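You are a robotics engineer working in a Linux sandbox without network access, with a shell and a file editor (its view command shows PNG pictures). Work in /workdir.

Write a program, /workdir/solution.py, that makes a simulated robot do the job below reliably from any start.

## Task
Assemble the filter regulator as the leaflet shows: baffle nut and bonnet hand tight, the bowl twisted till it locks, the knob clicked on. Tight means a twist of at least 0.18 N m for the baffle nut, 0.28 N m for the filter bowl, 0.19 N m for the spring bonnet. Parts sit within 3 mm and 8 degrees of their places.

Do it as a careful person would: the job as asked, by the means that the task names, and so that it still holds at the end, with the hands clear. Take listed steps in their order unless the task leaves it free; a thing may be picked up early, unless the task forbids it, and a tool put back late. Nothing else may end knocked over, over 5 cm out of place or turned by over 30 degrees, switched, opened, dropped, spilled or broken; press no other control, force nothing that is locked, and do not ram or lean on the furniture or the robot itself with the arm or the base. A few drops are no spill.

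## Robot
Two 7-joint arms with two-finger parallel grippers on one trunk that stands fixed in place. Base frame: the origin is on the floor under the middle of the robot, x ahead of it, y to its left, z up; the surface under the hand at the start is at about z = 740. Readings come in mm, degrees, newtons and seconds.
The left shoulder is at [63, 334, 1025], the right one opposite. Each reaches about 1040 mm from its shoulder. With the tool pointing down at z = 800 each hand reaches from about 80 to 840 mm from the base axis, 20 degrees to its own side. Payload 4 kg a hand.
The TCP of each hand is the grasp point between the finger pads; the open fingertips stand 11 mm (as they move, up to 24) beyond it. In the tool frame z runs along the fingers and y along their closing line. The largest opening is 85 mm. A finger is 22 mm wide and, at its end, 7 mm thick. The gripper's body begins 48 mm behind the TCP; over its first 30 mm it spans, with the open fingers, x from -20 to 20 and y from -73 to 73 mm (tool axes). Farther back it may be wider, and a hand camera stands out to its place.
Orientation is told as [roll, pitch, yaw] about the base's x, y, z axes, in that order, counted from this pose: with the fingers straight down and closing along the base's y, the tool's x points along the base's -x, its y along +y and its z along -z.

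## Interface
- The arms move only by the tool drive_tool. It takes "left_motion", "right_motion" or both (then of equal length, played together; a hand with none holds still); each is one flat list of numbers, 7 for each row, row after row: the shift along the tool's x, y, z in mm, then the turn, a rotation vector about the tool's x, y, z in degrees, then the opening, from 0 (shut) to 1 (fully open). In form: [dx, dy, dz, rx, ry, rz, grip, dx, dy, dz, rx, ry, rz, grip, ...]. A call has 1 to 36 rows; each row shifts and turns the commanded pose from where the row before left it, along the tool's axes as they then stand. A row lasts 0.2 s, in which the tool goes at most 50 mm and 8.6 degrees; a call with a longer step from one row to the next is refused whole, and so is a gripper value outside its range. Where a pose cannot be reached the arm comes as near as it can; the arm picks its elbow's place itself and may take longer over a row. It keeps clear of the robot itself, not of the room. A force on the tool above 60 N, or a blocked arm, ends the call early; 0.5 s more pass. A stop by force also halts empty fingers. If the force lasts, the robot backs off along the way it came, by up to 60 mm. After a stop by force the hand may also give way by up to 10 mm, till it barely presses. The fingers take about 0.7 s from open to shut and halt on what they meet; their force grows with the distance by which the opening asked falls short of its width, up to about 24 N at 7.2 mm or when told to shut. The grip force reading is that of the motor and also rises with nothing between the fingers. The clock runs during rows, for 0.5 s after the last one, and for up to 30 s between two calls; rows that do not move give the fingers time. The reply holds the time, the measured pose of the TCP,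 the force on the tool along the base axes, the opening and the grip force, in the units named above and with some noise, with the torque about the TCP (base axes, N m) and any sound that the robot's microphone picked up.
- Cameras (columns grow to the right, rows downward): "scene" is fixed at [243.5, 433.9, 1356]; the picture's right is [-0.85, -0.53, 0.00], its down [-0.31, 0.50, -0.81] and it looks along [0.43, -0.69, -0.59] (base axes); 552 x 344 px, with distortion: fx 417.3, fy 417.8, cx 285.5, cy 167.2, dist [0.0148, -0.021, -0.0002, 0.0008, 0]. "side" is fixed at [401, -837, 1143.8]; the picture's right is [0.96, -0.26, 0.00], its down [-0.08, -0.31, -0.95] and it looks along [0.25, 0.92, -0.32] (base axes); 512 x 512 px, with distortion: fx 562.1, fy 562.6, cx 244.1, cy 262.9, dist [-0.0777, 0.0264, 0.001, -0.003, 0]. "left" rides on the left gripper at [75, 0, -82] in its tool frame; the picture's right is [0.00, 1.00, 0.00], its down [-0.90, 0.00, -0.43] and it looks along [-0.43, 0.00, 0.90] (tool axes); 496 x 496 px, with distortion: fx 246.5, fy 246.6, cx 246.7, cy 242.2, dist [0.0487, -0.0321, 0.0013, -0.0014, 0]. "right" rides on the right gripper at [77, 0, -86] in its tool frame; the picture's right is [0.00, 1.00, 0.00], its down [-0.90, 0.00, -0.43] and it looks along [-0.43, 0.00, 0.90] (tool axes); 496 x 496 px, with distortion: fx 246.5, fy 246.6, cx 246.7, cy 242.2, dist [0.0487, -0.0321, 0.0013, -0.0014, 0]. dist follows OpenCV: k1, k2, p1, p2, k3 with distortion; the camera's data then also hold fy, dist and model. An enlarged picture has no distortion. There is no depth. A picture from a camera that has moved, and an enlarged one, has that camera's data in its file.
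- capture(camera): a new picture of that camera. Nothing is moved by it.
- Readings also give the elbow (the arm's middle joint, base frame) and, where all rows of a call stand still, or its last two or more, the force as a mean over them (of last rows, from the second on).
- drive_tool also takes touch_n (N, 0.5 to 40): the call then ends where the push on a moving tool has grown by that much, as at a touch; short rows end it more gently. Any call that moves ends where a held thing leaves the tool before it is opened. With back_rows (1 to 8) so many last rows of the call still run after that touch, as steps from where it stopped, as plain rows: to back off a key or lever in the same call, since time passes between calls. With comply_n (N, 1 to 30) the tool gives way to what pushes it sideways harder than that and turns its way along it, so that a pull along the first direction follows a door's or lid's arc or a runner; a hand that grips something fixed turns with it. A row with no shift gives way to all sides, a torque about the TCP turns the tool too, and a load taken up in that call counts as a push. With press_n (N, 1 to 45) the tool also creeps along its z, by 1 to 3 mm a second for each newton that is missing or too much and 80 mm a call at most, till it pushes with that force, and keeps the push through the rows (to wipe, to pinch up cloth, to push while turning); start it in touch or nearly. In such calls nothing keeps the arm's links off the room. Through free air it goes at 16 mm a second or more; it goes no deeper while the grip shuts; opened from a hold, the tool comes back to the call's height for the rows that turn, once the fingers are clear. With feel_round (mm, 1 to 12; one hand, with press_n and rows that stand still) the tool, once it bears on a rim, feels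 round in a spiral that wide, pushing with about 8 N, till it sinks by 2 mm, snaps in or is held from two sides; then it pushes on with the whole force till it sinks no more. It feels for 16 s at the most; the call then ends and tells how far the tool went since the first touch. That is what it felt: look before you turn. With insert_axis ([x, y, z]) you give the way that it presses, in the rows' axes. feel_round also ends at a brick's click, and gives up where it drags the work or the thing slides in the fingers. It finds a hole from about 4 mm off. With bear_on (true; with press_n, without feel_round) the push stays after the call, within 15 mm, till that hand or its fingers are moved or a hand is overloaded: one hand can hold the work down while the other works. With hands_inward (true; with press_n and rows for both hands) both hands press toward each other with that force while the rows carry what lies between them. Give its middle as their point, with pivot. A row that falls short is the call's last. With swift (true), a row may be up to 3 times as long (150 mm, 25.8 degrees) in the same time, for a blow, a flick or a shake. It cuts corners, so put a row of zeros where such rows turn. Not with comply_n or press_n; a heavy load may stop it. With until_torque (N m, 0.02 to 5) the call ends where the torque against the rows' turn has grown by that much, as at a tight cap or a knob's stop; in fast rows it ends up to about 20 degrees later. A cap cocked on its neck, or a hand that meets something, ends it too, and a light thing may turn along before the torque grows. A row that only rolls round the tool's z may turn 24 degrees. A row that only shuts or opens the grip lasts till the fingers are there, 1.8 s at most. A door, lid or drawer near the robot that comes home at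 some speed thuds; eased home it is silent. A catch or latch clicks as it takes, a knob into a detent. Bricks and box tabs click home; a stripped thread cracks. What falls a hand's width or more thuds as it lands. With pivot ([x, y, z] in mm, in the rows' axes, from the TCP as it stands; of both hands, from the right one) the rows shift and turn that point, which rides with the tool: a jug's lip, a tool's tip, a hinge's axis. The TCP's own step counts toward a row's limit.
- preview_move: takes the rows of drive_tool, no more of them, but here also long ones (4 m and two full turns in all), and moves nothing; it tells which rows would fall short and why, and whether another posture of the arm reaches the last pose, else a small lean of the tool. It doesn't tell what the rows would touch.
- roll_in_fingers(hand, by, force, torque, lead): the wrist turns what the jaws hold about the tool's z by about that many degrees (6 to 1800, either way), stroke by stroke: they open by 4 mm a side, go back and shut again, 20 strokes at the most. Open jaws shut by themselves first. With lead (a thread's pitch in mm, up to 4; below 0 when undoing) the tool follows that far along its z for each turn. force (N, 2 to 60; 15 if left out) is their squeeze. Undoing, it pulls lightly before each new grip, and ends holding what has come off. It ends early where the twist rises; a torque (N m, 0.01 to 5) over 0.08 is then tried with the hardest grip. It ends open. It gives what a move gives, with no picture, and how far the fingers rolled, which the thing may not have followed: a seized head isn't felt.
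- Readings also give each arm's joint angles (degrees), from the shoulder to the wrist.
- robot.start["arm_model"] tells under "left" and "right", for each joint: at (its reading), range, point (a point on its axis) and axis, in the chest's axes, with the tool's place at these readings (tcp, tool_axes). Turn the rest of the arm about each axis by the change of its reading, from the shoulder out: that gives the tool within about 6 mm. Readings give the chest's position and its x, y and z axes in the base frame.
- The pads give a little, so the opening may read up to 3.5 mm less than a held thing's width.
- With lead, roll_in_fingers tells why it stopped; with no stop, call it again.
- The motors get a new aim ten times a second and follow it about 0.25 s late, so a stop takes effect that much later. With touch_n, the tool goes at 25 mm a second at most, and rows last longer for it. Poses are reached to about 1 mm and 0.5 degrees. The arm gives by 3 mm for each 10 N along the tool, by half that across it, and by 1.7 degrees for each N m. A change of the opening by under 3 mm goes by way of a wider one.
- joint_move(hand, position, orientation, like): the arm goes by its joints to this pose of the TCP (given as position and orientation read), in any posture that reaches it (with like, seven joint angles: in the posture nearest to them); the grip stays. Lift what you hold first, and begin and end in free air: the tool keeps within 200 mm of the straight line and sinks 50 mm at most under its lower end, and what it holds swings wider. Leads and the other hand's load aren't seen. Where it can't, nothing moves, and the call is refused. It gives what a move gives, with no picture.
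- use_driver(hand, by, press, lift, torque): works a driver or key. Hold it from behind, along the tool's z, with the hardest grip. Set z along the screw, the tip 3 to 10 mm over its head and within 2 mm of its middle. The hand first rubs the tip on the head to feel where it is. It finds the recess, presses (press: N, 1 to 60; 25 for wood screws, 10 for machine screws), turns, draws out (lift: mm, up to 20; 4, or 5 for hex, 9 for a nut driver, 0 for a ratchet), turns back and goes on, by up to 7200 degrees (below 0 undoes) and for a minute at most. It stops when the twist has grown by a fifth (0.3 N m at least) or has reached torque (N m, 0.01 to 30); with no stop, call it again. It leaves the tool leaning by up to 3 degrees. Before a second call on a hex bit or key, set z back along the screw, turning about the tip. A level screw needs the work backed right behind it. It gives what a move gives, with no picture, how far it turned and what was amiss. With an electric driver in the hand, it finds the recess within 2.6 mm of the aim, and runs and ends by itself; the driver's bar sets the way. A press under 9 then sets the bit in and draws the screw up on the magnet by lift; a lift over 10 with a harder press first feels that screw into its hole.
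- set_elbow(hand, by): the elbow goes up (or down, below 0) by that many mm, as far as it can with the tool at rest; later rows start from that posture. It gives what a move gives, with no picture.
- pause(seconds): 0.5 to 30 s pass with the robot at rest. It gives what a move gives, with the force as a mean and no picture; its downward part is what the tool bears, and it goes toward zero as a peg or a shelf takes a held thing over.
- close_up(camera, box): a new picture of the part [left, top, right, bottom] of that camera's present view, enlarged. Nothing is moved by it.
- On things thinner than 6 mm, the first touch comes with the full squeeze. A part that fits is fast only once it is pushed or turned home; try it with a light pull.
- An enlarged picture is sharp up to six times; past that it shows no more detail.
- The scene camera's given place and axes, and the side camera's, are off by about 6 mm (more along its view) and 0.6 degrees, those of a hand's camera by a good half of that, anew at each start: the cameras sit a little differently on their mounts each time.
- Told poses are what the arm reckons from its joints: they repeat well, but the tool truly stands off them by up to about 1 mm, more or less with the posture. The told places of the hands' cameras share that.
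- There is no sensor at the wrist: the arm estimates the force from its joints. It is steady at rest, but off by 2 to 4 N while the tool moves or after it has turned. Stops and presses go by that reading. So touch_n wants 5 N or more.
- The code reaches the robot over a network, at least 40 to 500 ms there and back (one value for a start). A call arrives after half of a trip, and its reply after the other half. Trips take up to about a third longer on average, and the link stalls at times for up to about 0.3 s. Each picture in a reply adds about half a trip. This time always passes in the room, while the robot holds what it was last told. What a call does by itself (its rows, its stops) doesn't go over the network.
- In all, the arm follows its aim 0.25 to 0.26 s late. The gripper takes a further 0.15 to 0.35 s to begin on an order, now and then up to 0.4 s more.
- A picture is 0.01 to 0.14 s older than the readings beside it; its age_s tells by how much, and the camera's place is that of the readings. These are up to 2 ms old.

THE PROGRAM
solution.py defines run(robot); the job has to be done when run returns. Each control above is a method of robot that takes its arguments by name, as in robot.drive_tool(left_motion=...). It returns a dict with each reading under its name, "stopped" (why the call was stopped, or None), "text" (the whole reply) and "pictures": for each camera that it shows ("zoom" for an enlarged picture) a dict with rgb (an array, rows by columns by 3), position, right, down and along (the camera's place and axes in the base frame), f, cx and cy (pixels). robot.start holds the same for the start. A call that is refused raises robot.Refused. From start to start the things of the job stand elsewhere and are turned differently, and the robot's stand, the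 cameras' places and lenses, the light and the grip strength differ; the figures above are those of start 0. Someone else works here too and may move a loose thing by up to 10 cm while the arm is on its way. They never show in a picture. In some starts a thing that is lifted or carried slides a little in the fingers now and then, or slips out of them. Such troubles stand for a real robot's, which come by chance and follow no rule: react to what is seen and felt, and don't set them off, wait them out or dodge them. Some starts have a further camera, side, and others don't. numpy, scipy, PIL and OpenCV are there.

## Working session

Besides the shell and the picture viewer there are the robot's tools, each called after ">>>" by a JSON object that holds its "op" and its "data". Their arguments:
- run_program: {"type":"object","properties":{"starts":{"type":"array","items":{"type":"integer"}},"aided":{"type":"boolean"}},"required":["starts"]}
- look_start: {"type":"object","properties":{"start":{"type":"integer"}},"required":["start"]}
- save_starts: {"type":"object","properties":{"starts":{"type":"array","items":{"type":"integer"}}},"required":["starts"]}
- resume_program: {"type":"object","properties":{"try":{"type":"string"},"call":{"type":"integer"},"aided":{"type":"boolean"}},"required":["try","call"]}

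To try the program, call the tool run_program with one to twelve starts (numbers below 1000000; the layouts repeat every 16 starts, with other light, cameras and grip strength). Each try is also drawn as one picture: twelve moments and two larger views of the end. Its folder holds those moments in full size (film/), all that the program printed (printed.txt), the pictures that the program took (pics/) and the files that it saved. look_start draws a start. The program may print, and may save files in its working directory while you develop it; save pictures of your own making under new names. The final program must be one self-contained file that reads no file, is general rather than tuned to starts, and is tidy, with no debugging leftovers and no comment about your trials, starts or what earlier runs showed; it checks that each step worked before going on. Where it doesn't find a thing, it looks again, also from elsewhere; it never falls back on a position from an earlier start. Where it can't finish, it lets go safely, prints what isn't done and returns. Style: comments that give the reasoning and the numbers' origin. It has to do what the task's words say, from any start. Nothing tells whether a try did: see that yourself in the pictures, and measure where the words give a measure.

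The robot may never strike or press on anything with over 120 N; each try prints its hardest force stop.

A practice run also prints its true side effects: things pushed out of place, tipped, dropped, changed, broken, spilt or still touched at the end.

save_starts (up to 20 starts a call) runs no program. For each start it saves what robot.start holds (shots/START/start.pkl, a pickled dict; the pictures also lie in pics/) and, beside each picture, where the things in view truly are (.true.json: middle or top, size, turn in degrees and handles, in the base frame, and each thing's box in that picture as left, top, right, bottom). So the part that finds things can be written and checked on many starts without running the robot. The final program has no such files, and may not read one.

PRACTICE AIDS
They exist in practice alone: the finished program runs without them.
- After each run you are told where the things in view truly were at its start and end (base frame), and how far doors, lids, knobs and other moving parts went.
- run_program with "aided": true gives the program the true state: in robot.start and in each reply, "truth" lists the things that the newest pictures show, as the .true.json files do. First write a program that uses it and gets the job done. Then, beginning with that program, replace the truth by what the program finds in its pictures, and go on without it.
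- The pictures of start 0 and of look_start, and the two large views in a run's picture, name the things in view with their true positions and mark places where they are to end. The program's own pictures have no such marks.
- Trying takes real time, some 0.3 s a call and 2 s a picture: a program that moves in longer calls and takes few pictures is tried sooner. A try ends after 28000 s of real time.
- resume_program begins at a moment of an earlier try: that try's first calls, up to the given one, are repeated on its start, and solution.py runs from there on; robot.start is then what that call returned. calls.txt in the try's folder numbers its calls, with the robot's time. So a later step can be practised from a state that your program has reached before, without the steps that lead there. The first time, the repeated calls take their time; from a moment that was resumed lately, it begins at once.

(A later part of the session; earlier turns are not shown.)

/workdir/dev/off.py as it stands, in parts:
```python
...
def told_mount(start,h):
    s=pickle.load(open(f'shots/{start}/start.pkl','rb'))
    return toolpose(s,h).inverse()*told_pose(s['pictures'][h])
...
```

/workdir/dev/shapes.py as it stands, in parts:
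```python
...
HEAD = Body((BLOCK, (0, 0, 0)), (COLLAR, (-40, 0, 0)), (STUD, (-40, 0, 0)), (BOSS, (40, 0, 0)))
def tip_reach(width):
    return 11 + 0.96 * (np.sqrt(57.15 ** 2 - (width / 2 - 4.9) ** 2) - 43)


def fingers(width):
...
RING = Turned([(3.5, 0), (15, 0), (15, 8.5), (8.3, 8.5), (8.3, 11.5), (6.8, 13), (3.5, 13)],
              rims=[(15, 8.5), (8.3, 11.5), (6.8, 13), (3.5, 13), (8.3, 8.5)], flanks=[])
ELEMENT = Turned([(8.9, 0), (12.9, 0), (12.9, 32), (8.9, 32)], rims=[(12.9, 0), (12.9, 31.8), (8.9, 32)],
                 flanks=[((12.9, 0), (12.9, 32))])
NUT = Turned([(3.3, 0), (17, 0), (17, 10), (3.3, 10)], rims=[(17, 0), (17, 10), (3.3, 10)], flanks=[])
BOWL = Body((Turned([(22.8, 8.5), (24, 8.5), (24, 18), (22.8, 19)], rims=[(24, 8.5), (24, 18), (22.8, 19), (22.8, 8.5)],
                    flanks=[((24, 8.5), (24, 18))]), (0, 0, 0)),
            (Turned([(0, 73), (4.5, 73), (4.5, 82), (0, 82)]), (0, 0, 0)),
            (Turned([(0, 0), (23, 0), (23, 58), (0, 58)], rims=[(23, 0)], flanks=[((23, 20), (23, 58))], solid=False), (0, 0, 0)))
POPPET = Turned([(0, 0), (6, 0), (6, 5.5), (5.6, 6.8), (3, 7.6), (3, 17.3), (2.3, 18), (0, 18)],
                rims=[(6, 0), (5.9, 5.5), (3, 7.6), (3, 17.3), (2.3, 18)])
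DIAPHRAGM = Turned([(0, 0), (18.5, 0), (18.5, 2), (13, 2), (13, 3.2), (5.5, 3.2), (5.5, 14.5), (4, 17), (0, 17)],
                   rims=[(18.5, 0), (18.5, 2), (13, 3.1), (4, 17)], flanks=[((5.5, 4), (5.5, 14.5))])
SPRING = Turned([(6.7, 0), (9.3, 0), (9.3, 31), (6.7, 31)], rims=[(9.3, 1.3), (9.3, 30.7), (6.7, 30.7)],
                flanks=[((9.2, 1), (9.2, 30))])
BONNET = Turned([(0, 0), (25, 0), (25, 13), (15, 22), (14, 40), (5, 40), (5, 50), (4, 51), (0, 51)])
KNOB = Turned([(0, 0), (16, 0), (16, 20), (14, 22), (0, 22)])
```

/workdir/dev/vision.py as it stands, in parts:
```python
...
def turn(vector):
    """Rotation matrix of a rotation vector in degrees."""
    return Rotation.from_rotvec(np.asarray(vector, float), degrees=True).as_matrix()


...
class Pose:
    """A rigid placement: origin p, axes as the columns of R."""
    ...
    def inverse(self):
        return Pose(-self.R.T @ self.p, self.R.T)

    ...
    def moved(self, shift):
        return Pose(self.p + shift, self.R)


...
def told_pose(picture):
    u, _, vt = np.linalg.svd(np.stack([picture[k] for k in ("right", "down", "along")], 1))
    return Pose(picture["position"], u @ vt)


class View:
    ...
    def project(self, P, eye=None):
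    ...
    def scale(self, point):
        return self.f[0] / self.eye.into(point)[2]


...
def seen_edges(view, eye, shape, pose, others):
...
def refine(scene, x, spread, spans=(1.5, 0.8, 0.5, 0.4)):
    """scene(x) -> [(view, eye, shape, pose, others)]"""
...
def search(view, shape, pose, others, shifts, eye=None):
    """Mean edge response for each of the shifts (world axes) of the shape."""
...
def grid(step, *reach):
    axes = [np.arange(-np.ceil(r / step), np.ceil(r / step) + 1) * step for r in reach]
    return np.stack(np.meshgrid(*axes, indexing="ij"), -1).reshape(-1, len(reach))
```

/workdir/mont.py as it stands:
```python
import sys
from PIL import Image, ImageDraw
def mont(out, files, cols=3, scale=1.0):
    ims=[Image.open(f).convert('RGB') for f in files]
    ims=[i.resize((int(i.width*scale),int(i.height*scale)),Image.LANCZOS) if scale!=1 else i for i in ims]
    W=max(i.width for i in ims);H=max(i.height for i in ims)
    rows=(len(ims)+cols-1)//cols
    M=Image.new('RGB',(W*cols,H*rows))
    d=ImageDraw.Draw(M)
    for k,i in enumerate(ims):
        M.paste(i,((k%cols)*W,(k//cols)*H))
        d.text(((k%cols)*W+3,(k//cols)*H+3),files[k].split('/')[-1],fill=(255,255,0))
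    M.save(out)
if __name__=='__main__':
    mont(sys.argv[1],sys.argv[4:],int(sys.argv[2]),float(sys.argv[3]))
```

View /workdir/pics/m1.png

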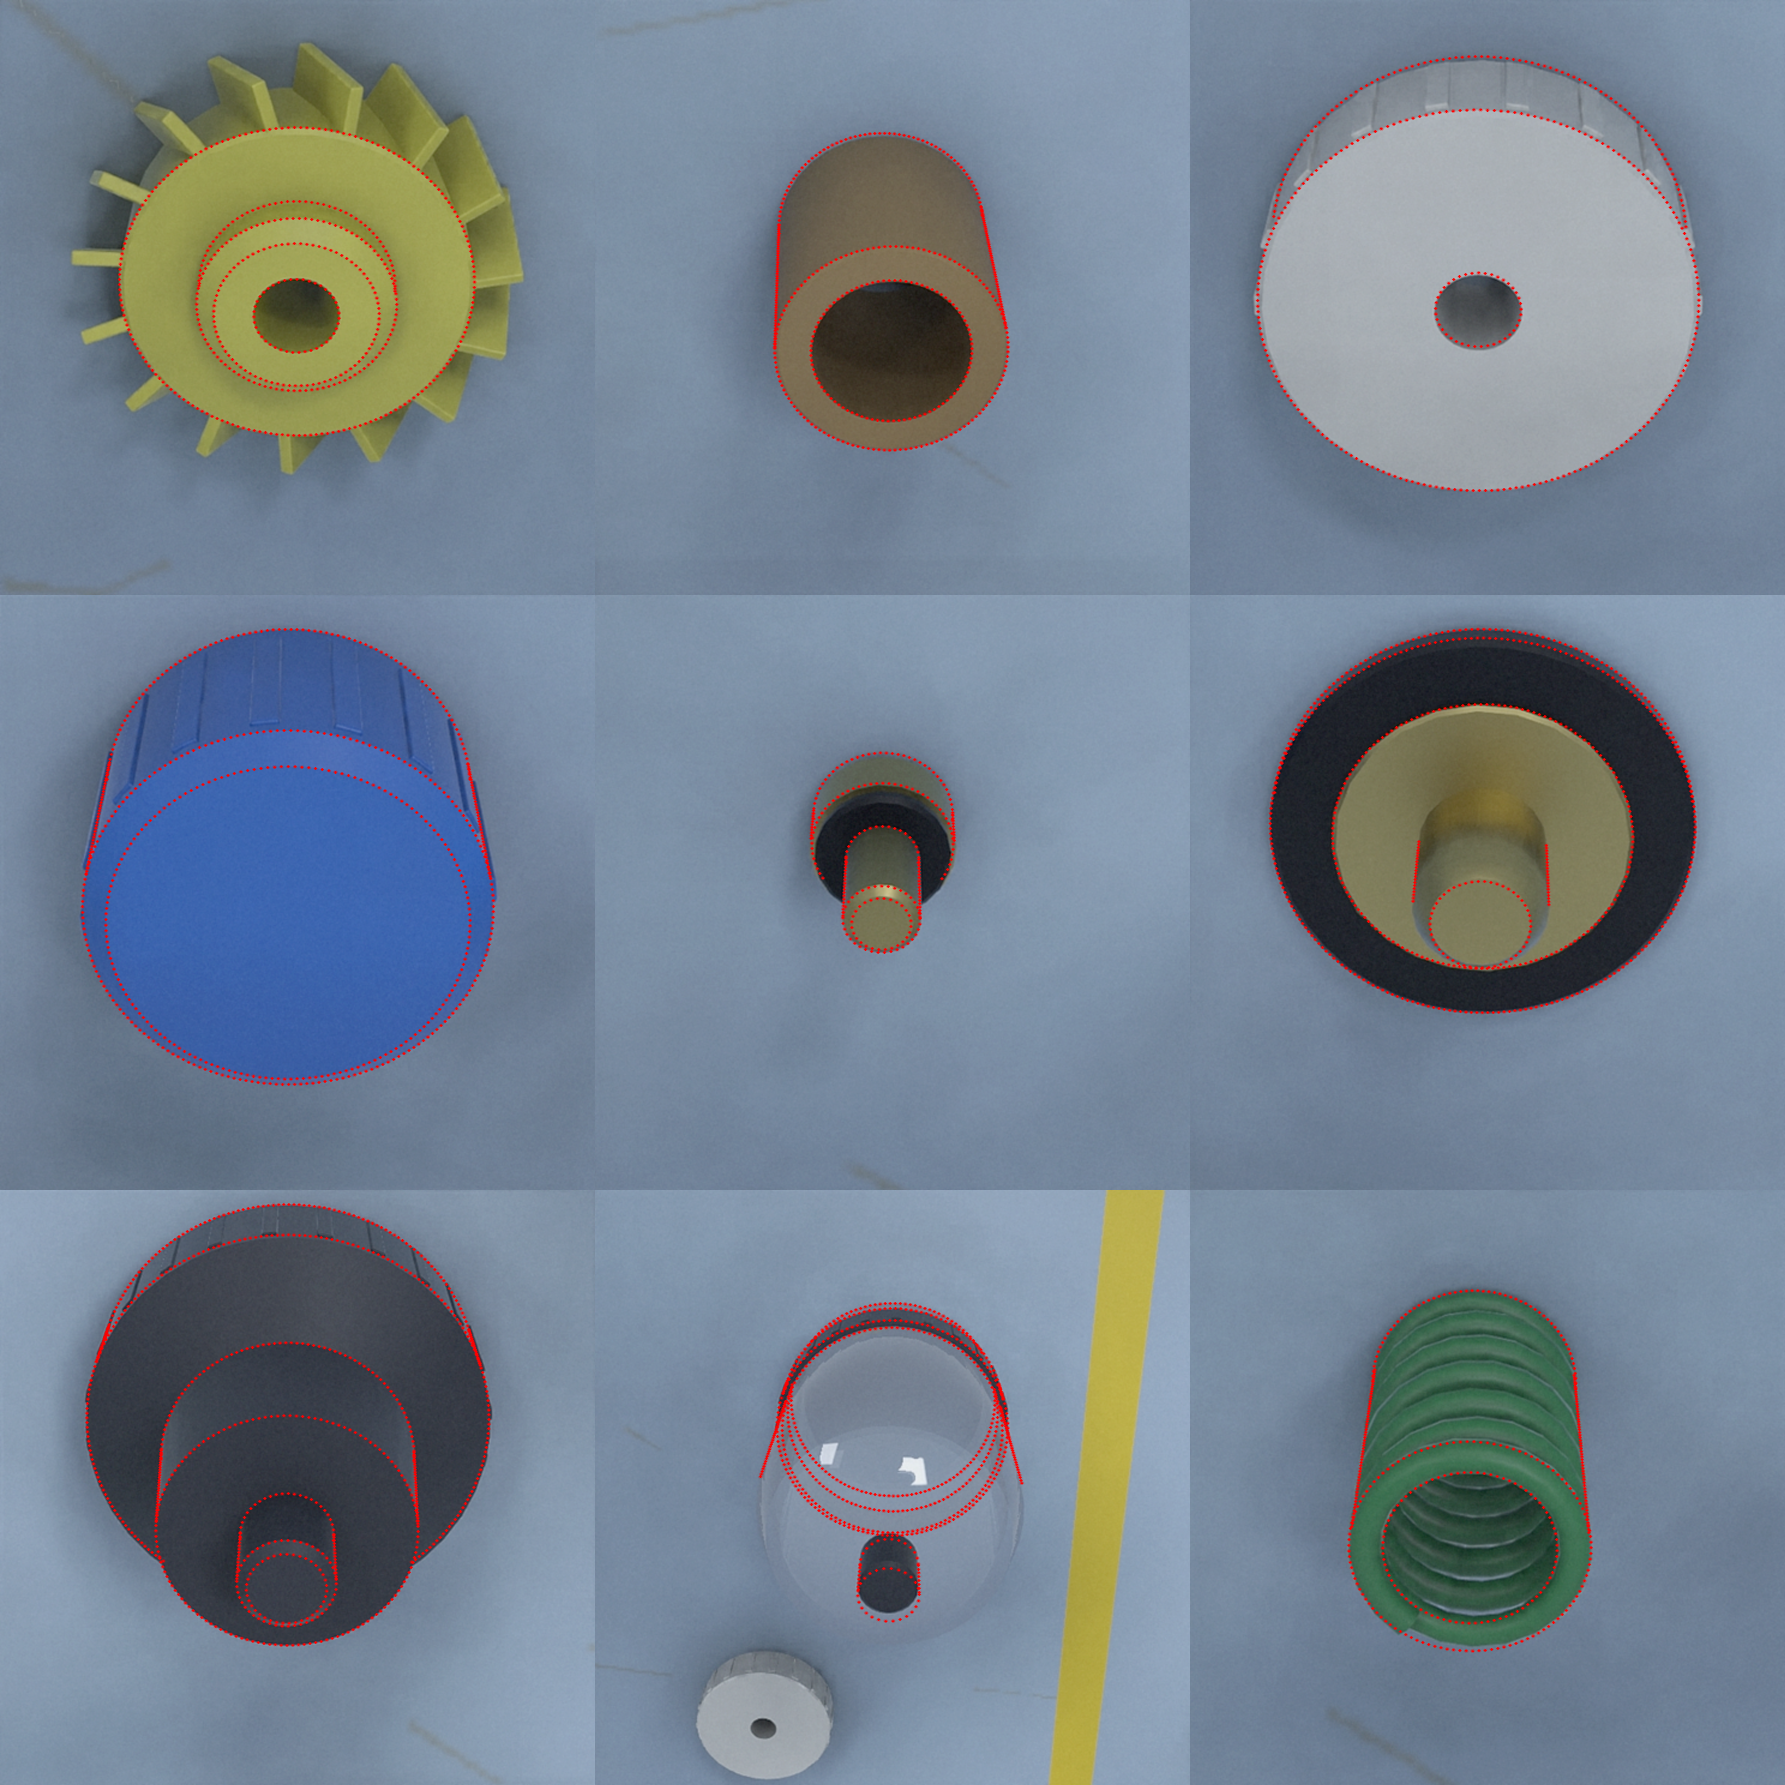

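```bash
cd /workdir; cat > dev/hand.py <<'E'


DOWN = np.diag([-1.0, 1.0, -1.0])


def upright(position, yaw):
    return Pose(position, turn([0, 0, yaw]) @ DOWN)


def corrected(mount, x):
    return Pose(mount.p + x[:3], turn(x[3:6]) @ mount.R)


class Hand:
    def __init__(self, robot, side, readings):
        self.robot, self.side, self.readings = robot, side, readings
        self.sign = 1 if side == "left" else -1
        self.aim = self.pose
        self.opening = 85.0
        self.lens = robot.start["pictures"][side]
        self.told_mount = self.mount = self.pose.inverse() * told_pose(self.lens)

    def read(self, name):
        return self.readings[f"{self.side}_{name}"]

    @property
    def pose(self):
        return Pose(self.read("position"), Rotation.from_euler("xyz", self.read("orientation"), degrees=True).as_matrix() @ DOWN)

    @property
    def width(self):
        return self.read("width")

    def call(self, name, **arguments):
        reply = getattr(self.robot, name)(**arguments)
        self.readings.update(reply)
        DEV.call(self, name, arguments, reply)  # DEV
        return reply

    def rows(self, poses, start):
        out = []
        for pose in poses:
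            step = start.inverse() * pose
            out += [*step.p, *Rotation.from_matrix(step.R).as_rotvec(degrees=True), self.opening / 85]
            start = pose
        return [float(v) for v in out]

    def follow(self, poses, **options):
        for i in range(0, len(poses), 36):
            chunk = poses[i:i + 36]
            reply = self.call("drive_tool", **{f"{self.side}_motion": self.rows(chunk, self.aim)}, **options)
            miss = self.pose.p - chunk[-1].p
            if reply["stopped"] or "press_n" in options or np.linalg.norm(miss) > 2.5:
                self.aim = self.pose
                if reply["stopped"]:
                    break
            else:
                self.aim = Pose(chunk[-1].p + 0.25 * miss, chunk[-1].R)
        return reply

    def between(self, a, b, step):
        rv = Rotation.from_matrix(b.R @ a.R.T).as_rotvec(degrees=True)
        n = int(max(1, np.ceil(np.linalg.norm(b.p - a.p) / step), np.ceil(np.linalg.norm(rv) / 8)))
        return [Pose(a.p + (b.p - a.p) * k / n, turn(rv * k / n) @ a.R) for k in range(1, n + 1)]

    def move(self, *goals, step=40.0, rest=1, **options):
        poses, at = [], self.aim
        for goal in goals:
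            poses += self.between(at, goal, step)
            at = goal
        return self.follow(poses + [at] * rest, **options)

    def shift(self, by, **options):
        return self.move(self.aim.moved(by), **options)

    def set_opening(self, opening):
        self.opening = float(np.clip(opening, 0, 85))
        self.follow([self.aim] * 2)

    def view(self, picture):
        return View(picture, told_pose(picture) * self.told_mount.inverse(), self.mount)

    def capture(self):
        return self.view(self.call("capture", camera=self.side)["pictures"][self.side])

    def close_up(self, points, margin):
        camera = View(self.lens, self.pose, self.mount)
        points = np.atleast_2d(points)
        uv = camera.project(points)
        pad = margin * camera.scale(points.mean(0))
        low, high = uv.min(0) - pad, uv.max(0) + pad
        half = np.clip((high - low).max() / 2, camera.size.min() / 12, camera.size.min() / 2)
        middle = np.clip((low + high) / 2, half, camera.size - half)
        box = [int(v) for v in (*(middle - half), *(middle + half))]
        return self.view(self.call("close_up", camera=self.side, box=box)["pictures"]["zoom"])
E
cat > dev/devtools.py <<'E'


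import pickle, re, time
class Dev:
    n = 0; k = 0
    def call(s, hand, name, arguments, reply):
        s.n += 1
        if 'truth' in reply:
            for t in reply['truth']: s.truth[t['name']] = t
        if name in ('capture', 'close_up'): return
        extra = {k: v for k, v in reply.items() if not k.startswith(('left_', 'right_', 'chest', 'left j', 'right j')) and k not in ('text', 'truth', 'pictures', 'time_s') and v is not None}
        a = {k: (len(v) // 7 if k.endswith('motion') else v) for k, v in arguments.items()}
        r = hand.read
        with open('calls.log', 'a') as f:
            print(s.n, reply.get('time_s'), name, a, r('position'), r('orientation'), 'F', r('wrist_force'), 'Tz', r('torque')[2], 'w', r('width'), 'g', r('grip_force'), 'q', r('joint angles')[3], r('joint angles')[6], extra, file=f)
    truth = {}
    def log(s, *a):
        a = [np.round(x, 2).tolist() if isinstance(x, (np.ndarray, float, np.floating)) else x for x in a]
        with open('calls.log', 'a') as f: print('   #', *a, file=f)
    def draw(s, name, items, **extra):
        s.k += 1; ims = {}
        for view, eye, shape, pose, others in items:
            im = ims.setdefault(id(view), (255 * (view.rgb / 255.) ** .7).astype('u1'))
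            if shape is None: continue
            for q in seen_edges(view, eye, shape, pose, others)[1]:
                cv2.circle(im, tuple(int(v) for v in np.round(q * 8)), 5, (255, 0, 0), -1, cv2.LINE_AA, 3)
        cv2.imwrite(f'd{s.k:03d}_{name.replace(" ", "_")}.jpg', np.hstack(list(ims.values()))[..., ::-1])
        v = items[0][0]
        pickle.dump(dict(rgb=v.rgb, f=v.f[0], fy=v.f[1], cx=v.centre[0], cy=v.centre[1], **({} if v.dist is None else {'dist': v.dist}), tool=(v.tool.p, v.tool.R), eye=(v.eye.p, v.eye.R), poses=[(i[3].p, i[3].R) for i in items if i[3] is not None], **extra), open(f'd{s.k:03d}.pkl', 'wb'))
DEV = Dev()
E
cat > dev/t5.py <<'E'


def calibrate(hand):
    view = hand.capture(); F = fingers(hand.width)
    shifts = (grid(0.7, 5, 5, 12) * [1, 1, 1.5]) @ view.eye.R.T
    x = np.r_[-view.tool.R.T @ shifts[search(view, F, view.tool, [], shifts).argmax()], 0, 0, 0]
    hand.mount = corrected(hand.told_mount, x)
    views = [hand.close_up(hand.pose.out([[11, s * 50, -27], [-11, s * 42, 11]]), 6) for s in (-1, 1)]
    sc = lambda x: [(v, v.tool * corrected(hand.told_mount, x), F, v.tool, []) for v in views]
    x, q = refine(sc, x, [3, 3, 3, .01, .01, .3], spans=(1, .6, .4, .3))
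    hand.mount = corrected(hand.told_mount, x); DEV.log('cal', x, q)

def locate(view, shape, guess, others, reach=4, yaw=False):
    shifts = grid(0.35, reach, reach, 0)
    P = guess.moved(shifts[search(view, shape, guess, others, shifts).argmax()])
    f = lambda d: Pose(P.p + d[:3], turn([0, 0, d[3]]) @ P.R)
    d, q = refine(lambda d: [(view, view.eye, shape, f(d), others)], np.zeros(4), [3, 3, .05, 2 if yaw else .01], spans=(.8, .5, .4, .3))
    return f(d), q

def in_hand(view, shape, guess, others):
    shifts = grid(0.4, 2, 2, 2)
    P = guess.moved(shifts[search(view, shape, guess, others, shifts).argmax()])
    f = lambda d: Pose(P.p + d[:3], turn([d[3], d[4], 0]) @ P.R)
    d, q = refine(lambda d: [(view, view.eye, shape, f(d), others)], np.zeros(5), [2, 2, 1, 1, 1], spans=(.8, .5, .4, .3))
    return f(d), q

#        shape, dia, height, tip height, socket x, mouth z, seat z
PARTS = {'swirl ring': (RING, 38, 13, 2.5, -40, 87, 42.8), 'filter element': (ELEMENT, 26, 32, 12, -40, 87, 44.5), 'baffle nut': (NUT, 34, 10, 1.5, -40, 87, 76.5),
  'filter bowl': (BOWL, 46, 82, 28, -40, 87, 36), 'valve poppet': (POPPET, 6, 18, 9, 40, 46, 24), 'diaphragm': (DIAPHRAGM, 11, 17, 8.5, 40, 46, 36), 'range spring': (SPRING, 18.6, 32, 14, 40, 53, 39),
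  'spring bonnet': (BONNET, 29, 51, 23, 40, 71, 36), 'setting knob': (KNOB, 32, 22, 5, 40, 87, 76)}
TABLE = 740.
def state(robot):
    readings = dict(robot.start)
    for t in robot.start.get('truth', []): DEV.truth[t['name']] = t
    return {s: Hand(robot, s, readings) for s in ('left', 'right')}
def head_guess():
    t = DEV.truth['regulator head']; return Pose([*t['centre'][:2], TABLE], turn([0, 0, t['yaw']]))
def fetch(hand, name, yaw, head, yaw2=None):
    shape, dia, height, tip, sx, mouth, seat = PARTS[name]
    yaw2 = yaw if yaw2 is None else yaw2
    c = DEV.truth[name]['centre']; hand.opening = min(85, dia + 20)
    hand.move(Pose([*hand.aim.p[:2], 900], hand.aim.R), upright([c[0], c[1], 900], yaw), upright([c[0], c[1], TABLE + height + 35], yaw))
    P = Pose([c[0], c[1], TABLE]); view = hand.close_up(P.out([[0, 0, 0], [0, 0, height]]), max(dia, 20) * .8)
    P, q = locate(view, shape, P, [(fingers(hand.width), view.tool)]); DEV.log(name, P.p, q); DEV.draw(name, [(view, view.eye, shape, P, [(fingers(hand.width), view.tool)])])
    hand.move(upright(P.p + [0, 0, tip + tip_reach(dia)], yaw), step=15)
    hand.set_opening(0); held = hand.pose.inverse() * P
    held.p[1] = 0
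    hand.shift([0, 0, 10], step=10)
    S = head.out([sx, 0, mouth + 10]); goal = upright(S + [0, 0, held.p[2]], yaw2)
    z = max(goal.p[2], TABLE + 128 + held.p[2])
    hand.move(Pose([*hand.aim.p[:2], z], hand.aim.R), Pose([*goal.p[:2], z], goal.R), goal, step=30)
    view = hand.close_up([hand.pose.out(held.p), (hand.pose * held).out([0, 0, height]), head.out([sx, 0, 36])], 32)
    F = (fingers(hand.width), view.tool)
    P, q = in_hand(view, shape, view.tool * held, [F]); new = view.tool.inverse() * P; DEV.log('held', held.p, new.p, P.R[:, 2] * 57.3, q)
    head, q = locate(view, HEAD, head, [F, (shape, P)], yaw=True); DEV.log('head', head.p, np.degrees(np.arctan2(head.R[1, 0], head.R[0, 0])), q)
    DEV.draw(name + ' over', [(view, view.eye, shape, P, [F]), (view, view.eye, HEAD, head, [F, (shape, P)])])
    held = new
    for dz in (6, 3):
        hand.shift(head.out([sx, 0, mouth + dz]) - hand.pose.out(held.p), step=5)
    DEV.log('off', head.out([sx, 0, mouth]) - hand.pose.out(held.p))
    off = head.out([sx, 0, seat]) - hand.pose.out(held.p)
    hand.shift([off[0] * .5, off[1] * .5, off[2] - (0 if name == 'swirl ring' else 3)], step=4, touch_n=6)
    DEV.log('part bottom at', hand.pose.out(held.p) - head.out([sx, 0, 0]))
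    return head, held
def leave(hand, name, head):
    hand.set_opening(hand.width + 8)
    hand.shift([0, 0, 60], step=15)
    view = hand.close_up(head.out([[PARTS[name][4], 0, 36], [PARTS[name][4], 0, 80]]), 35); DEV.draw(name + ' done', [(view, view.eye, HEAD, head, [])])
    hand.call('close_up', camera='side', box=[200, 250, 400, 450])
    DEV.log(DEV.truth[name], DEV.truth['regulator head']['centre'], DEV.truth['regulator head']['yaw'])
E
cat > dev/run.py <<'E'
def run(robot):
    H = state(robot); L, R = H['left'], H['right']; head = head_guess()
    R.move(upright([400, -450, 1000], 0)); calibrate(L)
    head, held = fetch(L, 'swirl ring', 0, head); leave(L, 'swirl ring', head)
    head, held = fetch(L, 'filter element', 0, head); leave(L, 'filter element', head)
    head, held = fetch(L, 'baffle nut', 200, head)
    for k in range(4):
        L.follow(L.between(L.aim, Pose(L.aim.p, turn([0, 0, -50]) @ L.aim.R), 5), press_n=6)
    r = L.call('roll_in_fingers', hand='left', by=1800, lead=1.0, torque=0.25, force=20); DEV.log(r['text'].split('\n')[0]); L.aim = L.pose
    L.opening = L.width
    leave(L, 'baffle nut', head)
E
cat > build.sh <<'E'
#!/bin/bash
cd /workdir/dev; cat vision.py <(echo; echo) shapes.py hand.py devtools.py "$@" > ../solution.py
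E
chmod +x build.sh; ./build.sh t5.py run.py
```

```text
(no output)
```

>>> {"op": "run_program", "data": {"starts": [2], "aided": true}}

```text
start 2: the program ran to its end; ended at 64 s after 51 calls; force stops 0; side effects: none; picture: runs/007_start2/film.png
truly, at the start (base frame, mm): regulator head middle [606.0, 1.0, 783.0], turned -37.0 degrees; swirl ring middle [531.0, 192.0, 746.0], turned 70.0 degrees; filter element middle [522.0, 127.0, 756.0], turned -79.0 degrees; valve poppet middle [754.0, 155.0, 749.0], turned -89.0 degrees; diaphragm middle [753.0, -152.0, 748.0], turned 104.0 degrees; range spring middle [701.0, -134.0, 756.0], turned 104.0 degrees; baffle nut middle [647.0, 141.0, 745.0], turned -123.0 degrees; filter bowl middle [617.0, 222.0, 781.0], turned 172.0 degrees; spring bonnet middle [630.0, -196.0, 765.0], turned -52.0 degrees; setting knob middle [757.0, 62.0, 751.0], turned -133.0 degrees; switching valve middle [545.0, -448.0, 773.0], turned -90.0 degrees; switching valve middle [633.0, -448.0, 773.0], turned -90.0 degrees; switching valve middle [545.0, -512.0, 773.0], turned -90.0 degrees; switching valve middle [633.0, -512.0, 773.0], turned -90.0 degrees; blanking plate middle [730.0, -480.0, 749.0], turned -90.0 degrees; seal plate middle [520.0, -606.0, 752.0], turned -90.0 degrees
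truly, at the end (base frame, mm): regulator head middle [606.0, 1.0, 783.0], turned -37.0 degrees; swirl ring middle [575.0, 25.0, 782.0], turned 74.0 degrees; filter element middle [574.0, 25.0, 801.0], turned -79.0 degrees; valve poppet middle [754.0, 155.0, 749.0], turned -89.0 degrees; diaphragm middle [753.0, -152.0, 748.0], turned 104.0 degrees; range spring middle [701.0, -134.0, 756.0], turned 104.0 degrees; baffle nut middle [647.0, 141.0, 745.0], turned -123.0 degrees; filter bowl middle [617.0, 222.0, 781.0], turned 172.0 degrees; spring bonnet middle [630.0, -196.0, 765.0], turned -52.0 degrees; setting knob middle [757.0, 62.0, 751.0], turned -133.0 degrees; switching valve middle [545.0, -448.0, 773.0], turned -90.0 degrees; switching valve middle [545.0, -512.0, 773.0], turned -90.0 degrees; seal plate middle [520.0, -606.0, 752.0], turned -90.0 degrees; switching valve middle [633.0, -448.0, 773.0], turned -90.0 degrees; switching valve middle [633.0, -512.0, 773.0], turned -90.0 degrees; seal plate middle [520.0, -668.0, 752.0], turned -90.0 degrees
```

```bash
cd /workdir; R=runs/007_start2; cut -c1-260 $R/calls.log; python3 mont.py pics/m1.png 3 1 $R/d*.jpg
```

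```text
1 2.0 drive_tool {'right_motion': 7} [399.2, -450.4, 1000.4] [0.2, 0.0, 0.0] F [0.9, 1.1, 0.7] Tz 0.09 w 85.1 g 0.0 q 102.6 164.3 {}
   # cal [2.82, -2.02, -1.96, -0.01, 0.01, 0.2] 0.92
5 5.5 drive_tool {'left_motion': 11} [530.4, 191.4, 788.0] [0.0, 0.1, 0.0] F [0.0, 0.0, 1.6] Tz -0.03 w 58.5 g 0.1 q 95.5 134.0 {}
   # swirl ring [531.18, 192.39, 740.07] 0.78
7 7.0 drive_tool {'left_motion': 3} [531.4, 191.9, 765.3] [0.0, 0.0, 0.0] F [-0.4, -1.3, 1.8] Tz -0.02 w 58.5 g 0.0 q 96.0 132.8 {}
8 9.1 drive_tool {'left_motion': 2} [531.5, 192.0, 765.4] [0.0, 0.0, 0.0] F [-0.9, -1.5, 2.2] Tz -0.06 w 36.5 g 31.3 q 96.0 132.7 {}
9 10.1 drive_tool {'left_motion': 2} [531.4, 191.9, 775.1] [0.0, 0.0, 0.0] F [0.3, -1.5, 1.2] Tz 0.01 w 36.5 g 31.3 q 95.8 133.2 {}
10 13.3 drive_tool {'left_motion': 13} [573.6, 25.2, 862.8] [0.0, 0.0, 0.0] F [-0.5, -1.2, 1.7] Tz 0.14 w 36.5 g 31.2 q 66.2 129.7 {}
   # held [0.32, 0.0, 25.33] [0.27, -0.04, 25.06] [-0.32, 0.11, 57.3] 0.79
   # head [605.59, 0.6, 740.09] -37.11 0.56
12 14.8 drive_tool {'left_motion': 2} [574.1, 25.4, 857.3] [0.0, 0.0, 0.0] F [-1.1, 0.0, 2.7] Tz 0.05 w 36.5 g 31.6 q 66.4 129.6 {}
13 15.8 drive_tool {'left_motion': 2} [574.4, 24.7, 855.4] [0.0, 0.0, 0.0] F [-0.5, 1.0, 3.0] Tz 0.05 w 36.5 g 31.6 q 66.3 129.5 {}
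   # off [-0.44, 0.07, -3.25]
14 19.0 drive_tool {'left_motion': 13, 'touch_n': 6} [574.5, 24.7, 807.3] [0.0, 0.0, 0.0] F [-1.1, -1.5, -2.2] Tz -0.07 w 36.5 g 30.9 q 69.0 128.1 {}
   # part bottom at [0.54, -0.07, 42.15]
15 20.4 drive_tool {'left_motion': 2} [574.6, 24.6, 807.5] [0.0, 0.0, 0.0] F [-0.9, -1.6, -2.3] Tz -0.08 w 44.5 g 0.1 q 69.0 128.1 {}
16 22.1 drive_tool {'left_motion': 5} [574.1, 25.1, 867.5] [0.0, 0.0, 0.0] F [0.2, -1.0, -2.4] Tz -0.12 w 44.5 g 0.2 q 65.7 129.9 {}
   # {'name': 'swirl ring', 'centre': [575.0, 25.0, 782.0], 'size': [38.0, 36.0, 13.0], 'yaw': 74.0, 'tilt': 0, 'foot_top_z': [776.0, 789.0]} [606.0, 1.0, 783.0] -37.0
19 24.6 drive_tool {'left_motion': 8} [521.7, 127.0, 806.8] [0.1, -0.1, -0.1] F [1.0, -2.1, -1.9] Tz -0.09 w 46.4 g 0.0 q 91.9 128.4 {}
   # filter element [521.46, 127.26, 740.13] 0.66
21 26.3 drive_tool {'left_motion': 4} [521.2, 127.3, 776.1] [0.1, -0.1, -0.1] F [-0.8, -2.2, -1.0] Tz -0.08 w 46.4 g 0.0 q 93.1 126.7 {}
22 27.9 drive_tool {'left_motion': 2} [521.2, 127.5, 776.1] [0.1, -0.1, -0.1] F [-0.8, -1.8, -1.3] Tz -0.06 w 25.5 g 31.5 q 93.1 126.7 {}
23 28.9 drive_tool {'left_motion': 2} [521.3, 126.5, 786.0] [0.1, -0.1, -0.1] F [0.6, -1.3, -3.6] Tz -0.12 w 25.5 g 31.5 q 92.7 127.2 {}
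24 31.7 drive_tool {'left_motion': 11} [573.7, 24.6, 873.6] [0.1, -0.1, -0.1] F [0.4, -1.2, -3.6] Tz -0.08 w 25.5 g 31.5 q 65.3 129.9 {}
   # held [-0.2, 0.0, 35.97] [-0.65, 0.0, 36.16] [-0.2, 0.07, 57.3] 0.74
   # head [605.96, 0.46, 740.2] -37.14 0.59
26 33.2 drive_tool {'left_motion': 2} [573.7, 24.7, 869.0] [0.1, -0.1, -0.1] F [0.3, -0.3, -2.5] Tz -0.06 w 25.5 g 32.2 q 65.7 129.8 {}
27 34.2 drive_tool {'left_motion': 2} [573.2, 24.2, 865.9] [0.1, -0.1, -0.1] F [0.2, -1.1, -3.0] Tz -0.04 w 25.5 g 31.8 q 66.0 129.6 {}
   # off [0.16, 0.34, -2.54]
28 37.6 drive_tool {'left_motion': 14, 'touch_n': 6} [573.4, 24.5, 821.0] [0.1, -0.1, -0.1] F [-0.6, -0.5, 1.6] Tz 0.02 w 25.5 g 31.1 q 68.7 128.2 {'stopped': "stopped in row 14 (left hand): the force on the tool changed by as much as was asked; the commanded 
   # part bottom at [0.04, -0.04, 44.64]
29 39.0 drive_tool {'left_motion': 2} [573.4, 24.5, 821.0] [0.1, -0.1, -0.1] F [-1.2, -0.5, 1.4] Tz -0.01 w 33.4 g 0.0 q 68.7 128.2 {}
30 40.6 drive_tool {'left_motion': 5} [573.4, 24.2, 880.8] [0.0, -0.1, -0.1] F [-1.3, -0.4, -0.8] Tz -0.1 w 33.4 g 0.1 q 64.9 130.1 {}
   # {'name': 'filter element', 'centre': [574.0, 25.0, 801.0], 'size': [26.0, 26.0, 32.0], 'yaw': -79.0, 'tilt': 0, 'foot_top_z': [785.0, 817.0]} [606.0, 1.0, 783.0] -37.0
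33 44.3 drive_tool {'left_motion': 25} [601.0, 68.0, 899.7] [0.1, 0.0, -59.8] F [-1.1, 1.6, 0.0] Tz -0.09 w 54.7 g 0.1 q 61.8 175.3 {'left hand out of reach, approached as far as the arm can': 'row 9 (row 9: joint 7 at its end (1 is at the shoulder); short by 
   # baffle nut [648.2, 139.92, 739.97] 0.67
35 45.3 drive_tool {'left_motion': 14} [601.0, 68.0, 899.9] [0.1, 0.0, -59.8] F [-0.9, 1.3, -0.5] Tz -0.09 w 54.7 g 0.1 q 61.8 175.2 {'left hand out of reach, approached as far as the arm can': 'row 1 (row 1: joint 7 at its end (1 is at the shoulder); short by
36 47.1 drive_tool {'left_motion': 2} [601.0, 68.0, 899.9] [0.1, 0.0, -59.8] F [-1.1, 1.4, -0.7] Tz -0.08 w 0.0 g 23.2 q 61.8 175.2 {}
37 48.3 drive_tool {'left_motion': 2} [600.4, 70.3, 909.3] [0.1, 0.0, -59.4] F [-0.9, 1.3, 0.3] Tz -0.23 w 0.0 g 22.9 q 61.3 175.1 {}
38 49.4 drive_tool {'left_motion': 20} [598.9, 69.4, 929.4] [0.3, -0.3, -59.4] F [-0.4, 3.8, -0.7] Tz -0.17 w 0.0 g 22.6 q 60.3 175.4 {'left hand out of reach, approached as far as the arm can': 'row 1 (row 1: joint 6, 7 at its end (1 is at the shoulder); shor
   # held [38.42, 0.0, 160.07] [37.81, 1.75, 160.09] [-0.44, 0.2, 57.3] 0.01
   # head [606.28, 0.09, 740.28] -36.78 0.63
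40 52.3 drive_tool {'left_motion': 22} [593.8, 36.0, 956.7] [0.3, -0.3, -59.0] F [-0.8, 0.9, -0.4] Tz -0.13 w 0.0 g 23.1 q 53.8 175.6 {'left hand out of reach, approached as far as the arm can': 'row 10 (row 10: joint 6, 7 at its end (1 is at the shoulder); sh
41 54.1 drive_tool {'left_motion': 13} [590.0, 17.5, 970.0] [0.7, -0.8, -58.9] F [-1.2, 1.5, -0.3] Tz -0.14 w 0.0 g 22.6 q 51.2 175.4 {'left hand out of reach, approached as far as the arm can': 'row 6 (row 6: joint 6, 7 at its end (1 is at the shoulder); shor
   # off [-0.56, -25.83, 17.85]
42 55.9 drive_tool {'left_motion': 5, 'touch_n': 6} [588.1, 5.6, 974.6] [0.7, -0.8, -58.9] F [-0.8, 0.3, 0.8] Tz 0.06 w 0.0 g 22.7 q 49.0 175.7 {}
   # part bottom at [-1.34, 13.93, 73.75]
43 56.7 drive_tool {'left_motion': 7, 'press_n': 6} [587.3, 5.1, 973.5] [0.7, -0.8, -58.9] F [-0.4, 0.9, 1.5] Tz 0.02 w 0.0 g 22.5 q 49.3 175.5 {'left hand out of reach, approached as far as the arm can': 'row 1 (row 1: joint 6, 7 at its end (1 is at the shoul
44 57.5 drive_tool {'left_motion': 7, 'press_n': 6} [585.9, 5.7, 973.6] [0.7, -0.8, -59.4] F [0.8, 1.1, 2.1] Tz -0.05 w 0.0 g 22.4 q 49.8 175.6 {'left hand out of reach, approached as far as the arm can': 'row 1 (row 1: joint 6, 7 at its end (1 is at the shoul
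45 58.3 drive_tool {'left_motion': 7, 'press_n': 6} [584.5, 6.1, 972.3] [0.7, -0.8, -59.4] F [0.7, 0.5, 1.8] Tz 0.02 w 0.0 g 22.9 q 50.4 175.2 {'left hand out of reach, approached as far as the arm can': 'row 1 (row 1: joint 6, 7 at its end (1 is at the should
46 59.1 drive_tool {'left_motion': 7, 'press_n': 6} [583.3, 6.6, 972.2] [0.7, -0.8, -59.9] F [1.4, 0.4, 2.2] Tz 0.05 w 0.0 g 23.4 q 50.9 175.3 {'left hand out of reach, approached as far as the arm can': 'row 1 (row 1: joint 6, 7 at its end (1 is at the should
47 61.2 roll_in_fingers {'hand': 'left', 'by': 1800, 'lead': 1.0, 'torque': 0.25, 'force': 20} [582.2, 5.9, 972.3] [0.7, -0.8, -59.9] F [2.4, 0.6, 1.7] Tz 0.02 w 0.0 g 22.6 q 51.0 175.1 {'stopped': 'the jaws are shut, and hold nothing', 'fingers rolled': 0.0, 
   # time_s: 61.2
48 62.6 drive_tool {'left_motion': 2} [582.2, 5.9, 972.3] [0.7, -0.8, -59.9] F [2.2, 0.5, 1.5] Tz 0.01 w 8.0 g 0.0 q 51.0 175.1 {}
49 63.4 drive_tool {'left_motion': 5} [581.2, 6.3, 979.6] [0.7, -0.8, -59.9] F [0.5, 1.7, 1.5] Tz -0.01 w 8.0 g 0.1 q 50.4 175.4 {'left hand out of reach, approached as far as the arm can': 'row 1 (row 1: joint 6, 7 at its end (1 is at the shoulder); short by 
   # {'name': 'baffle nut', 'centre': [647.0, 141.0, 745.0], 'size': [35.0, 33.0, 10.0], 'yaw': -123.0, 'tilt': 0, 'foot_top_z': [740.0, 750.0]} [606.0, 1.0, 783.0] -37.0
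```

View /workdir/pics/m1.png

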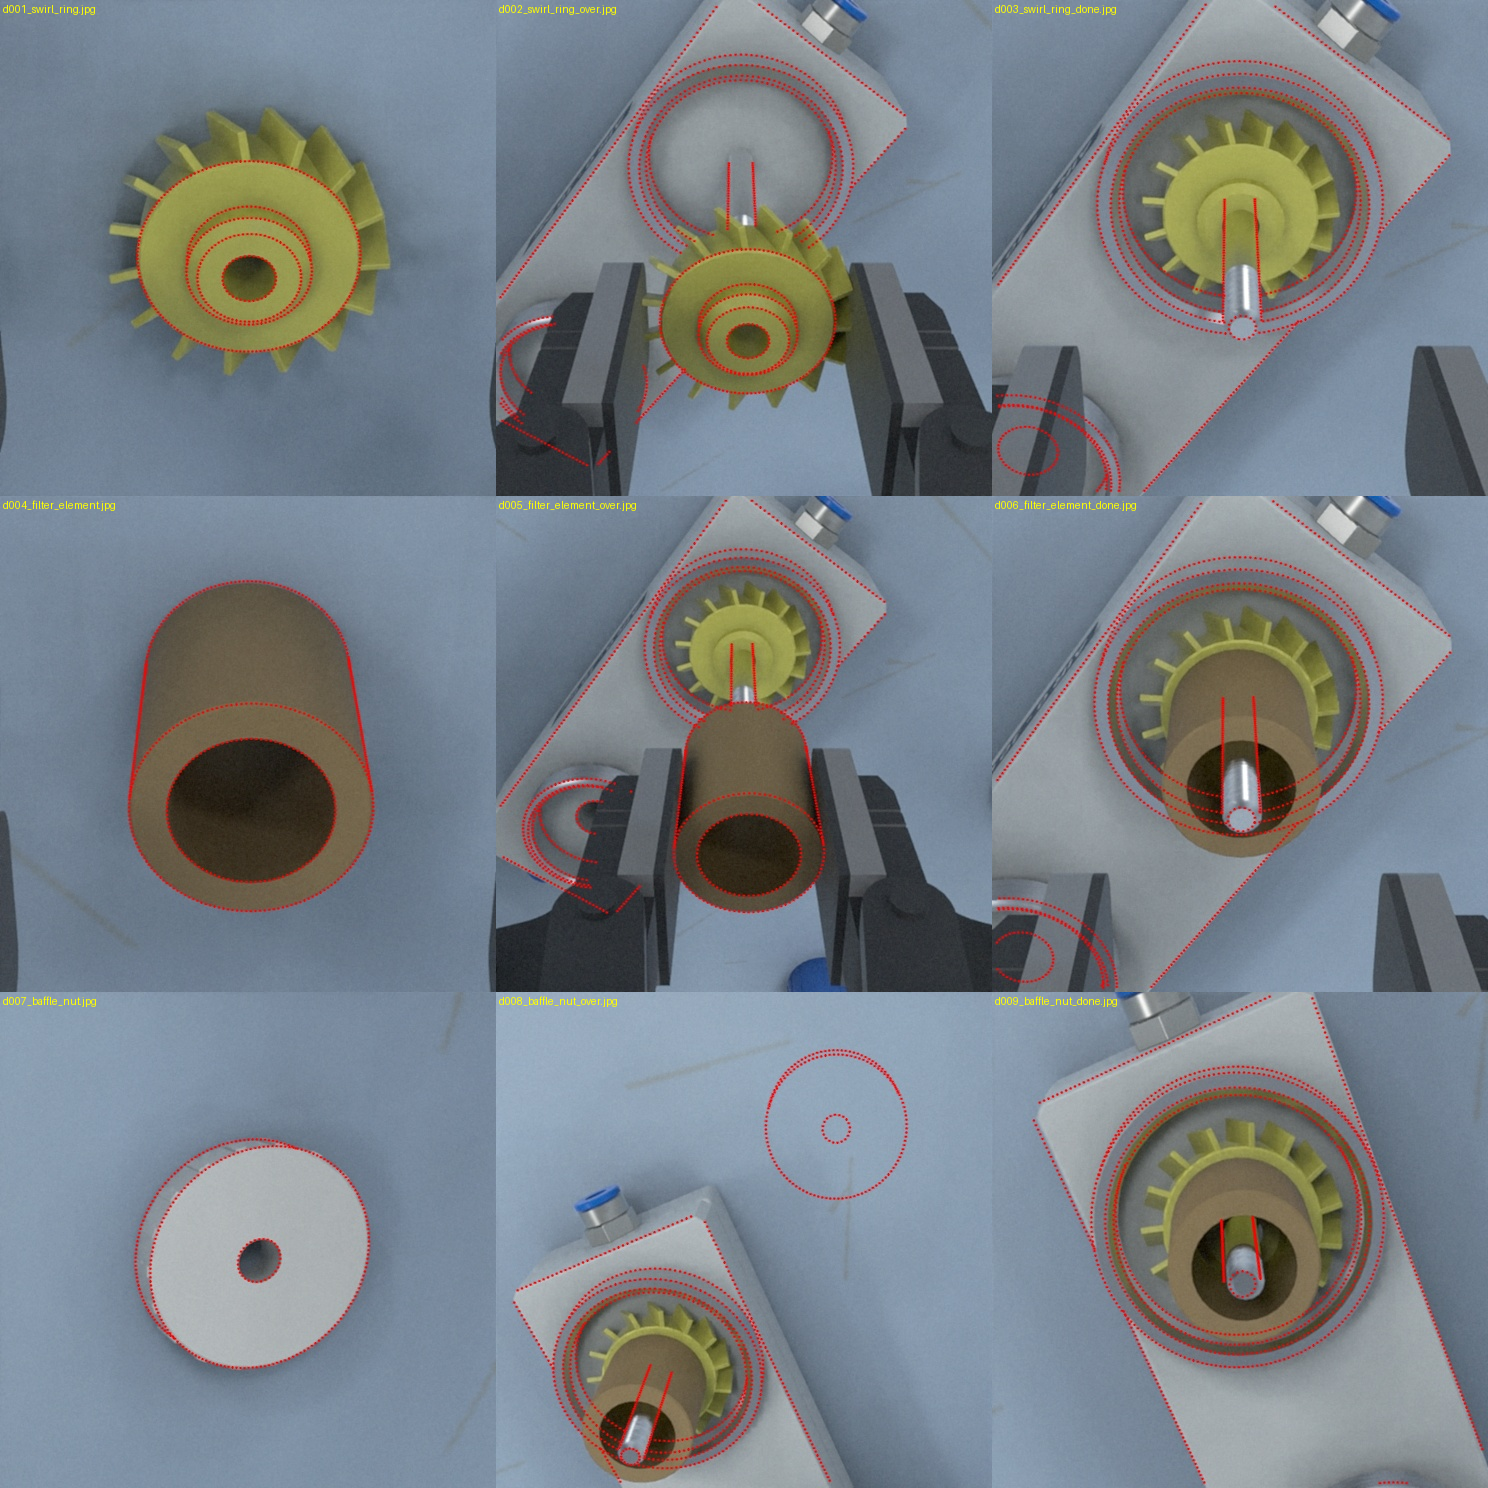

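```bash
cd /workdir; python3 - <<'E'
s=open('dev/hand.py').read()
a=s.index('    def between(');b=s.index('    def move(')
s=s[:a]+'''    def yaw_of(self, pose):
        yaw = np.degrees(np.arctan2(-pose.R[0, 1] - pose.R[1, 0], pose.R[1, 1] - pose.R[0, 0]))
        return (yaw - 110 * self.sign + 180) % 360 - 180 + 110 * self.sign

    def between(self, a, b, step):
        ends = []
        for pose in (a, b):
            yaw = self.yaw_of(pose)
            lean = Rotation.from_matrix(pose.R @ upright(pose.p, yaw).R.T).as_rotvec(degrees=True)
            ends.append(np.r_[pose.p, lean, yaw])
        d = ends[1] - ends[0]
        n = int(max(1, np.ceil(np.linalg.norm(d[:3]) / step), np.ceil(np.linalg.norm(d[3:]) / 7.5)))
        way = ends[0] + np.arange(1, n + 1)[:, None] / n * d
        return [Pose(w[:3], turn(w[3:6]) @ upright(w[:3], w[6]).R) for w in way]

'''+s[b:]
open('dev/hand.py','w').write(s)
s=open('dev/devtools.py').read()
s=s.replace("if not k.startswith(('left_', 'right_', 'chest', 'left j', 'right j'))","if not k.startswith(('left_', 'right_', 'chest', 'left j', 'right j'))").replace("        a = {k: (len(v)","        extra = {k[:24]: (v[:170] if isinstance(v, str) else v) for k, v in extra.items()}\n        a = {k.replace('_motion', ''): (len(v)")
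s=s.replace("print(s.n, reply.get('time_s'), name, a, r('position'), r('orientation'), 'F', r('wrist_force'), 'Tz', r('torque')[2], 'w', r('width'), 'g', r('grip_force'), 'q', r('joint angles')[3], r('joint angles')[6], extra, file=f)",
"print(re.sub(r\"[,'{}]\", '', ' '.join(map(str, (s.n, reply.get('time_s'), name.replace('drive_tool', ''), a, r('position'), 'yaw', r('orientation')[2], 'F', r('wrist_force'), 'T', r('torque')[2], 'w', r('width'), 'g', int(r('grip_force')), extra)))), file=f)")
open('dev/devtools.py','w').write(s)
E
cat > dev/run.py <<'E'
def roll(hand, **kw):
    r = hand.call('roll_in_fingers', hand=hand.side, **kw); hand.aim = hand.pose; hand.opening = hand.width
    DEV.log([l for l in r['text'].split('\n') if not l.startswith(('left_','right_','chest','time'))])
def run(robot):
    H = state(robot); L, R = H['left'], H['right']; head = head_guess()
    R.move(upright([400, -450, 1000], 0)); calibrate(L)
    head, held = fetch(L, 'swirl ring', 0, head); leave(L, 'swirl ring', head)
    head, held = fetch(L, 'filter element', 0, head); leave(L, 'filter element', head)
    head, held = fetch(L, 'baffle nut', 200, head)
    for k in range(4):
        L.follow(L.between(L.aim, Pose(L.aim.p, turn([0, 0, -50]) @ L.aim.R), 5), press_n=6)
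    L.call('close_up', camera='side', box=[200, 250, 400, 450])
    for k in range(3):
        roll(L, by=360, lead=1.0, torque=0.25, force=20)
        L.call('close_up', camera='side', box=[200, 250, 400, 450]); DEV.log(DEV.truth['baffle nut'])
    leave(L, 'baffle nut', head)
E
./build.sh t5.py run.py
```

```text
(no output)
```

>>> {"op": "run_program", "data": {"starts": [2], "aided": true}}

```text
start 2: the program ran to its end; ended at 169 s after 57 calls; force stops 0; side effects: none; picture: runs/008_start2/film.png
truly, at the start (base frame, mm): regulator head middle [606.0, 1.0, 783.0], turned -37.0 degrees; swirl ring middle [531.0, 192.0, 746.0], turned 70.0 degrees; filter element middle [522.0, 127.0, 756.0], turned -79.0 degrees; valve poppet middle [754.0, 155.0, 749.0], turned -89.0 degrees; diaphragm middle [753.0, -152.0, 748.0], turned 104.0 degrees; range spring middle [701.0, -134.0, 756.0], turned 104.0 degrees; baffle nut middle [647.0, 141.0, 745.0], turned -123.0 degrees; filter bowl middle [617.0, 222.0, 781.0], turned 172.0 degrees; spring bonnet middle [630.0, -196.0, 765.0], turned -52.0 degrees; setting knob middle [757.0, 62.0, 751.0], turned -133.0 degrees; switching valve middle [545.0, -448.0, 773.0], turned -90.0 degrees; switching valve middle [633.0, -448.0, 773.0], turned -90.0 degrees; switching valve middle [545.0, -512.0, 773.0], turned -90.0 degrees; switching valve middle [633.0, -512.0, 773.0], turned -90.0 degrees; blanking plate middle [730.0, -480.0, 749.0], turned -90.0 degrees; seal plate middle [520.0, -606.0, 752.0], turned -90.0 degrees
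truly, at the end (base frame, mm): regulator head middle [608.0, 0.0, 783.0], turned -38.0 degrees; swirl ring middle [577.0, 25.0, 782.0], turned 73.0 degrees; filter element middle [576.0, 25.0, 801.0], turned -80.0 degrees; valve poppet middle [754.0, 155.0, 749.0], turned -89.0 degrees; diaphragm middle [753.0, -152.0, 748.0], turned 104.0 degrees; range spring middle [701.0, -134.0, 756.0], turned 104.0 degrees; baffle nut middle [577.0, 24.0, 824.0], turned 36.0 degrees; filter bowl middle [617.0, 222.0, 781.0], turned 172.0 degrees; spring bonnet middle [630.0, -196.0, 765.0], turned -52.0 degrees; setting knob middle [757.0, 62.0, 751.0], turned -133.0 degrees; switching valve middle [545.0, -448.0, 773.0], turned -90.0 degrees; switching valve middle [545.0, -512.0, 773.0], turned -90.0 degrees; seal plate middle [520.0, -606.0, 752.0], turned -90.0 degrees; regulator leaflet middle [897.0, 74.0, 873.0], turned -90.0 degrees; switching valve middle [633.0, -448.0, 773.0], turned -90.0 degrees; switching valve middle [633.0, -512.0, 773.0], turned -90.0 degrees
```

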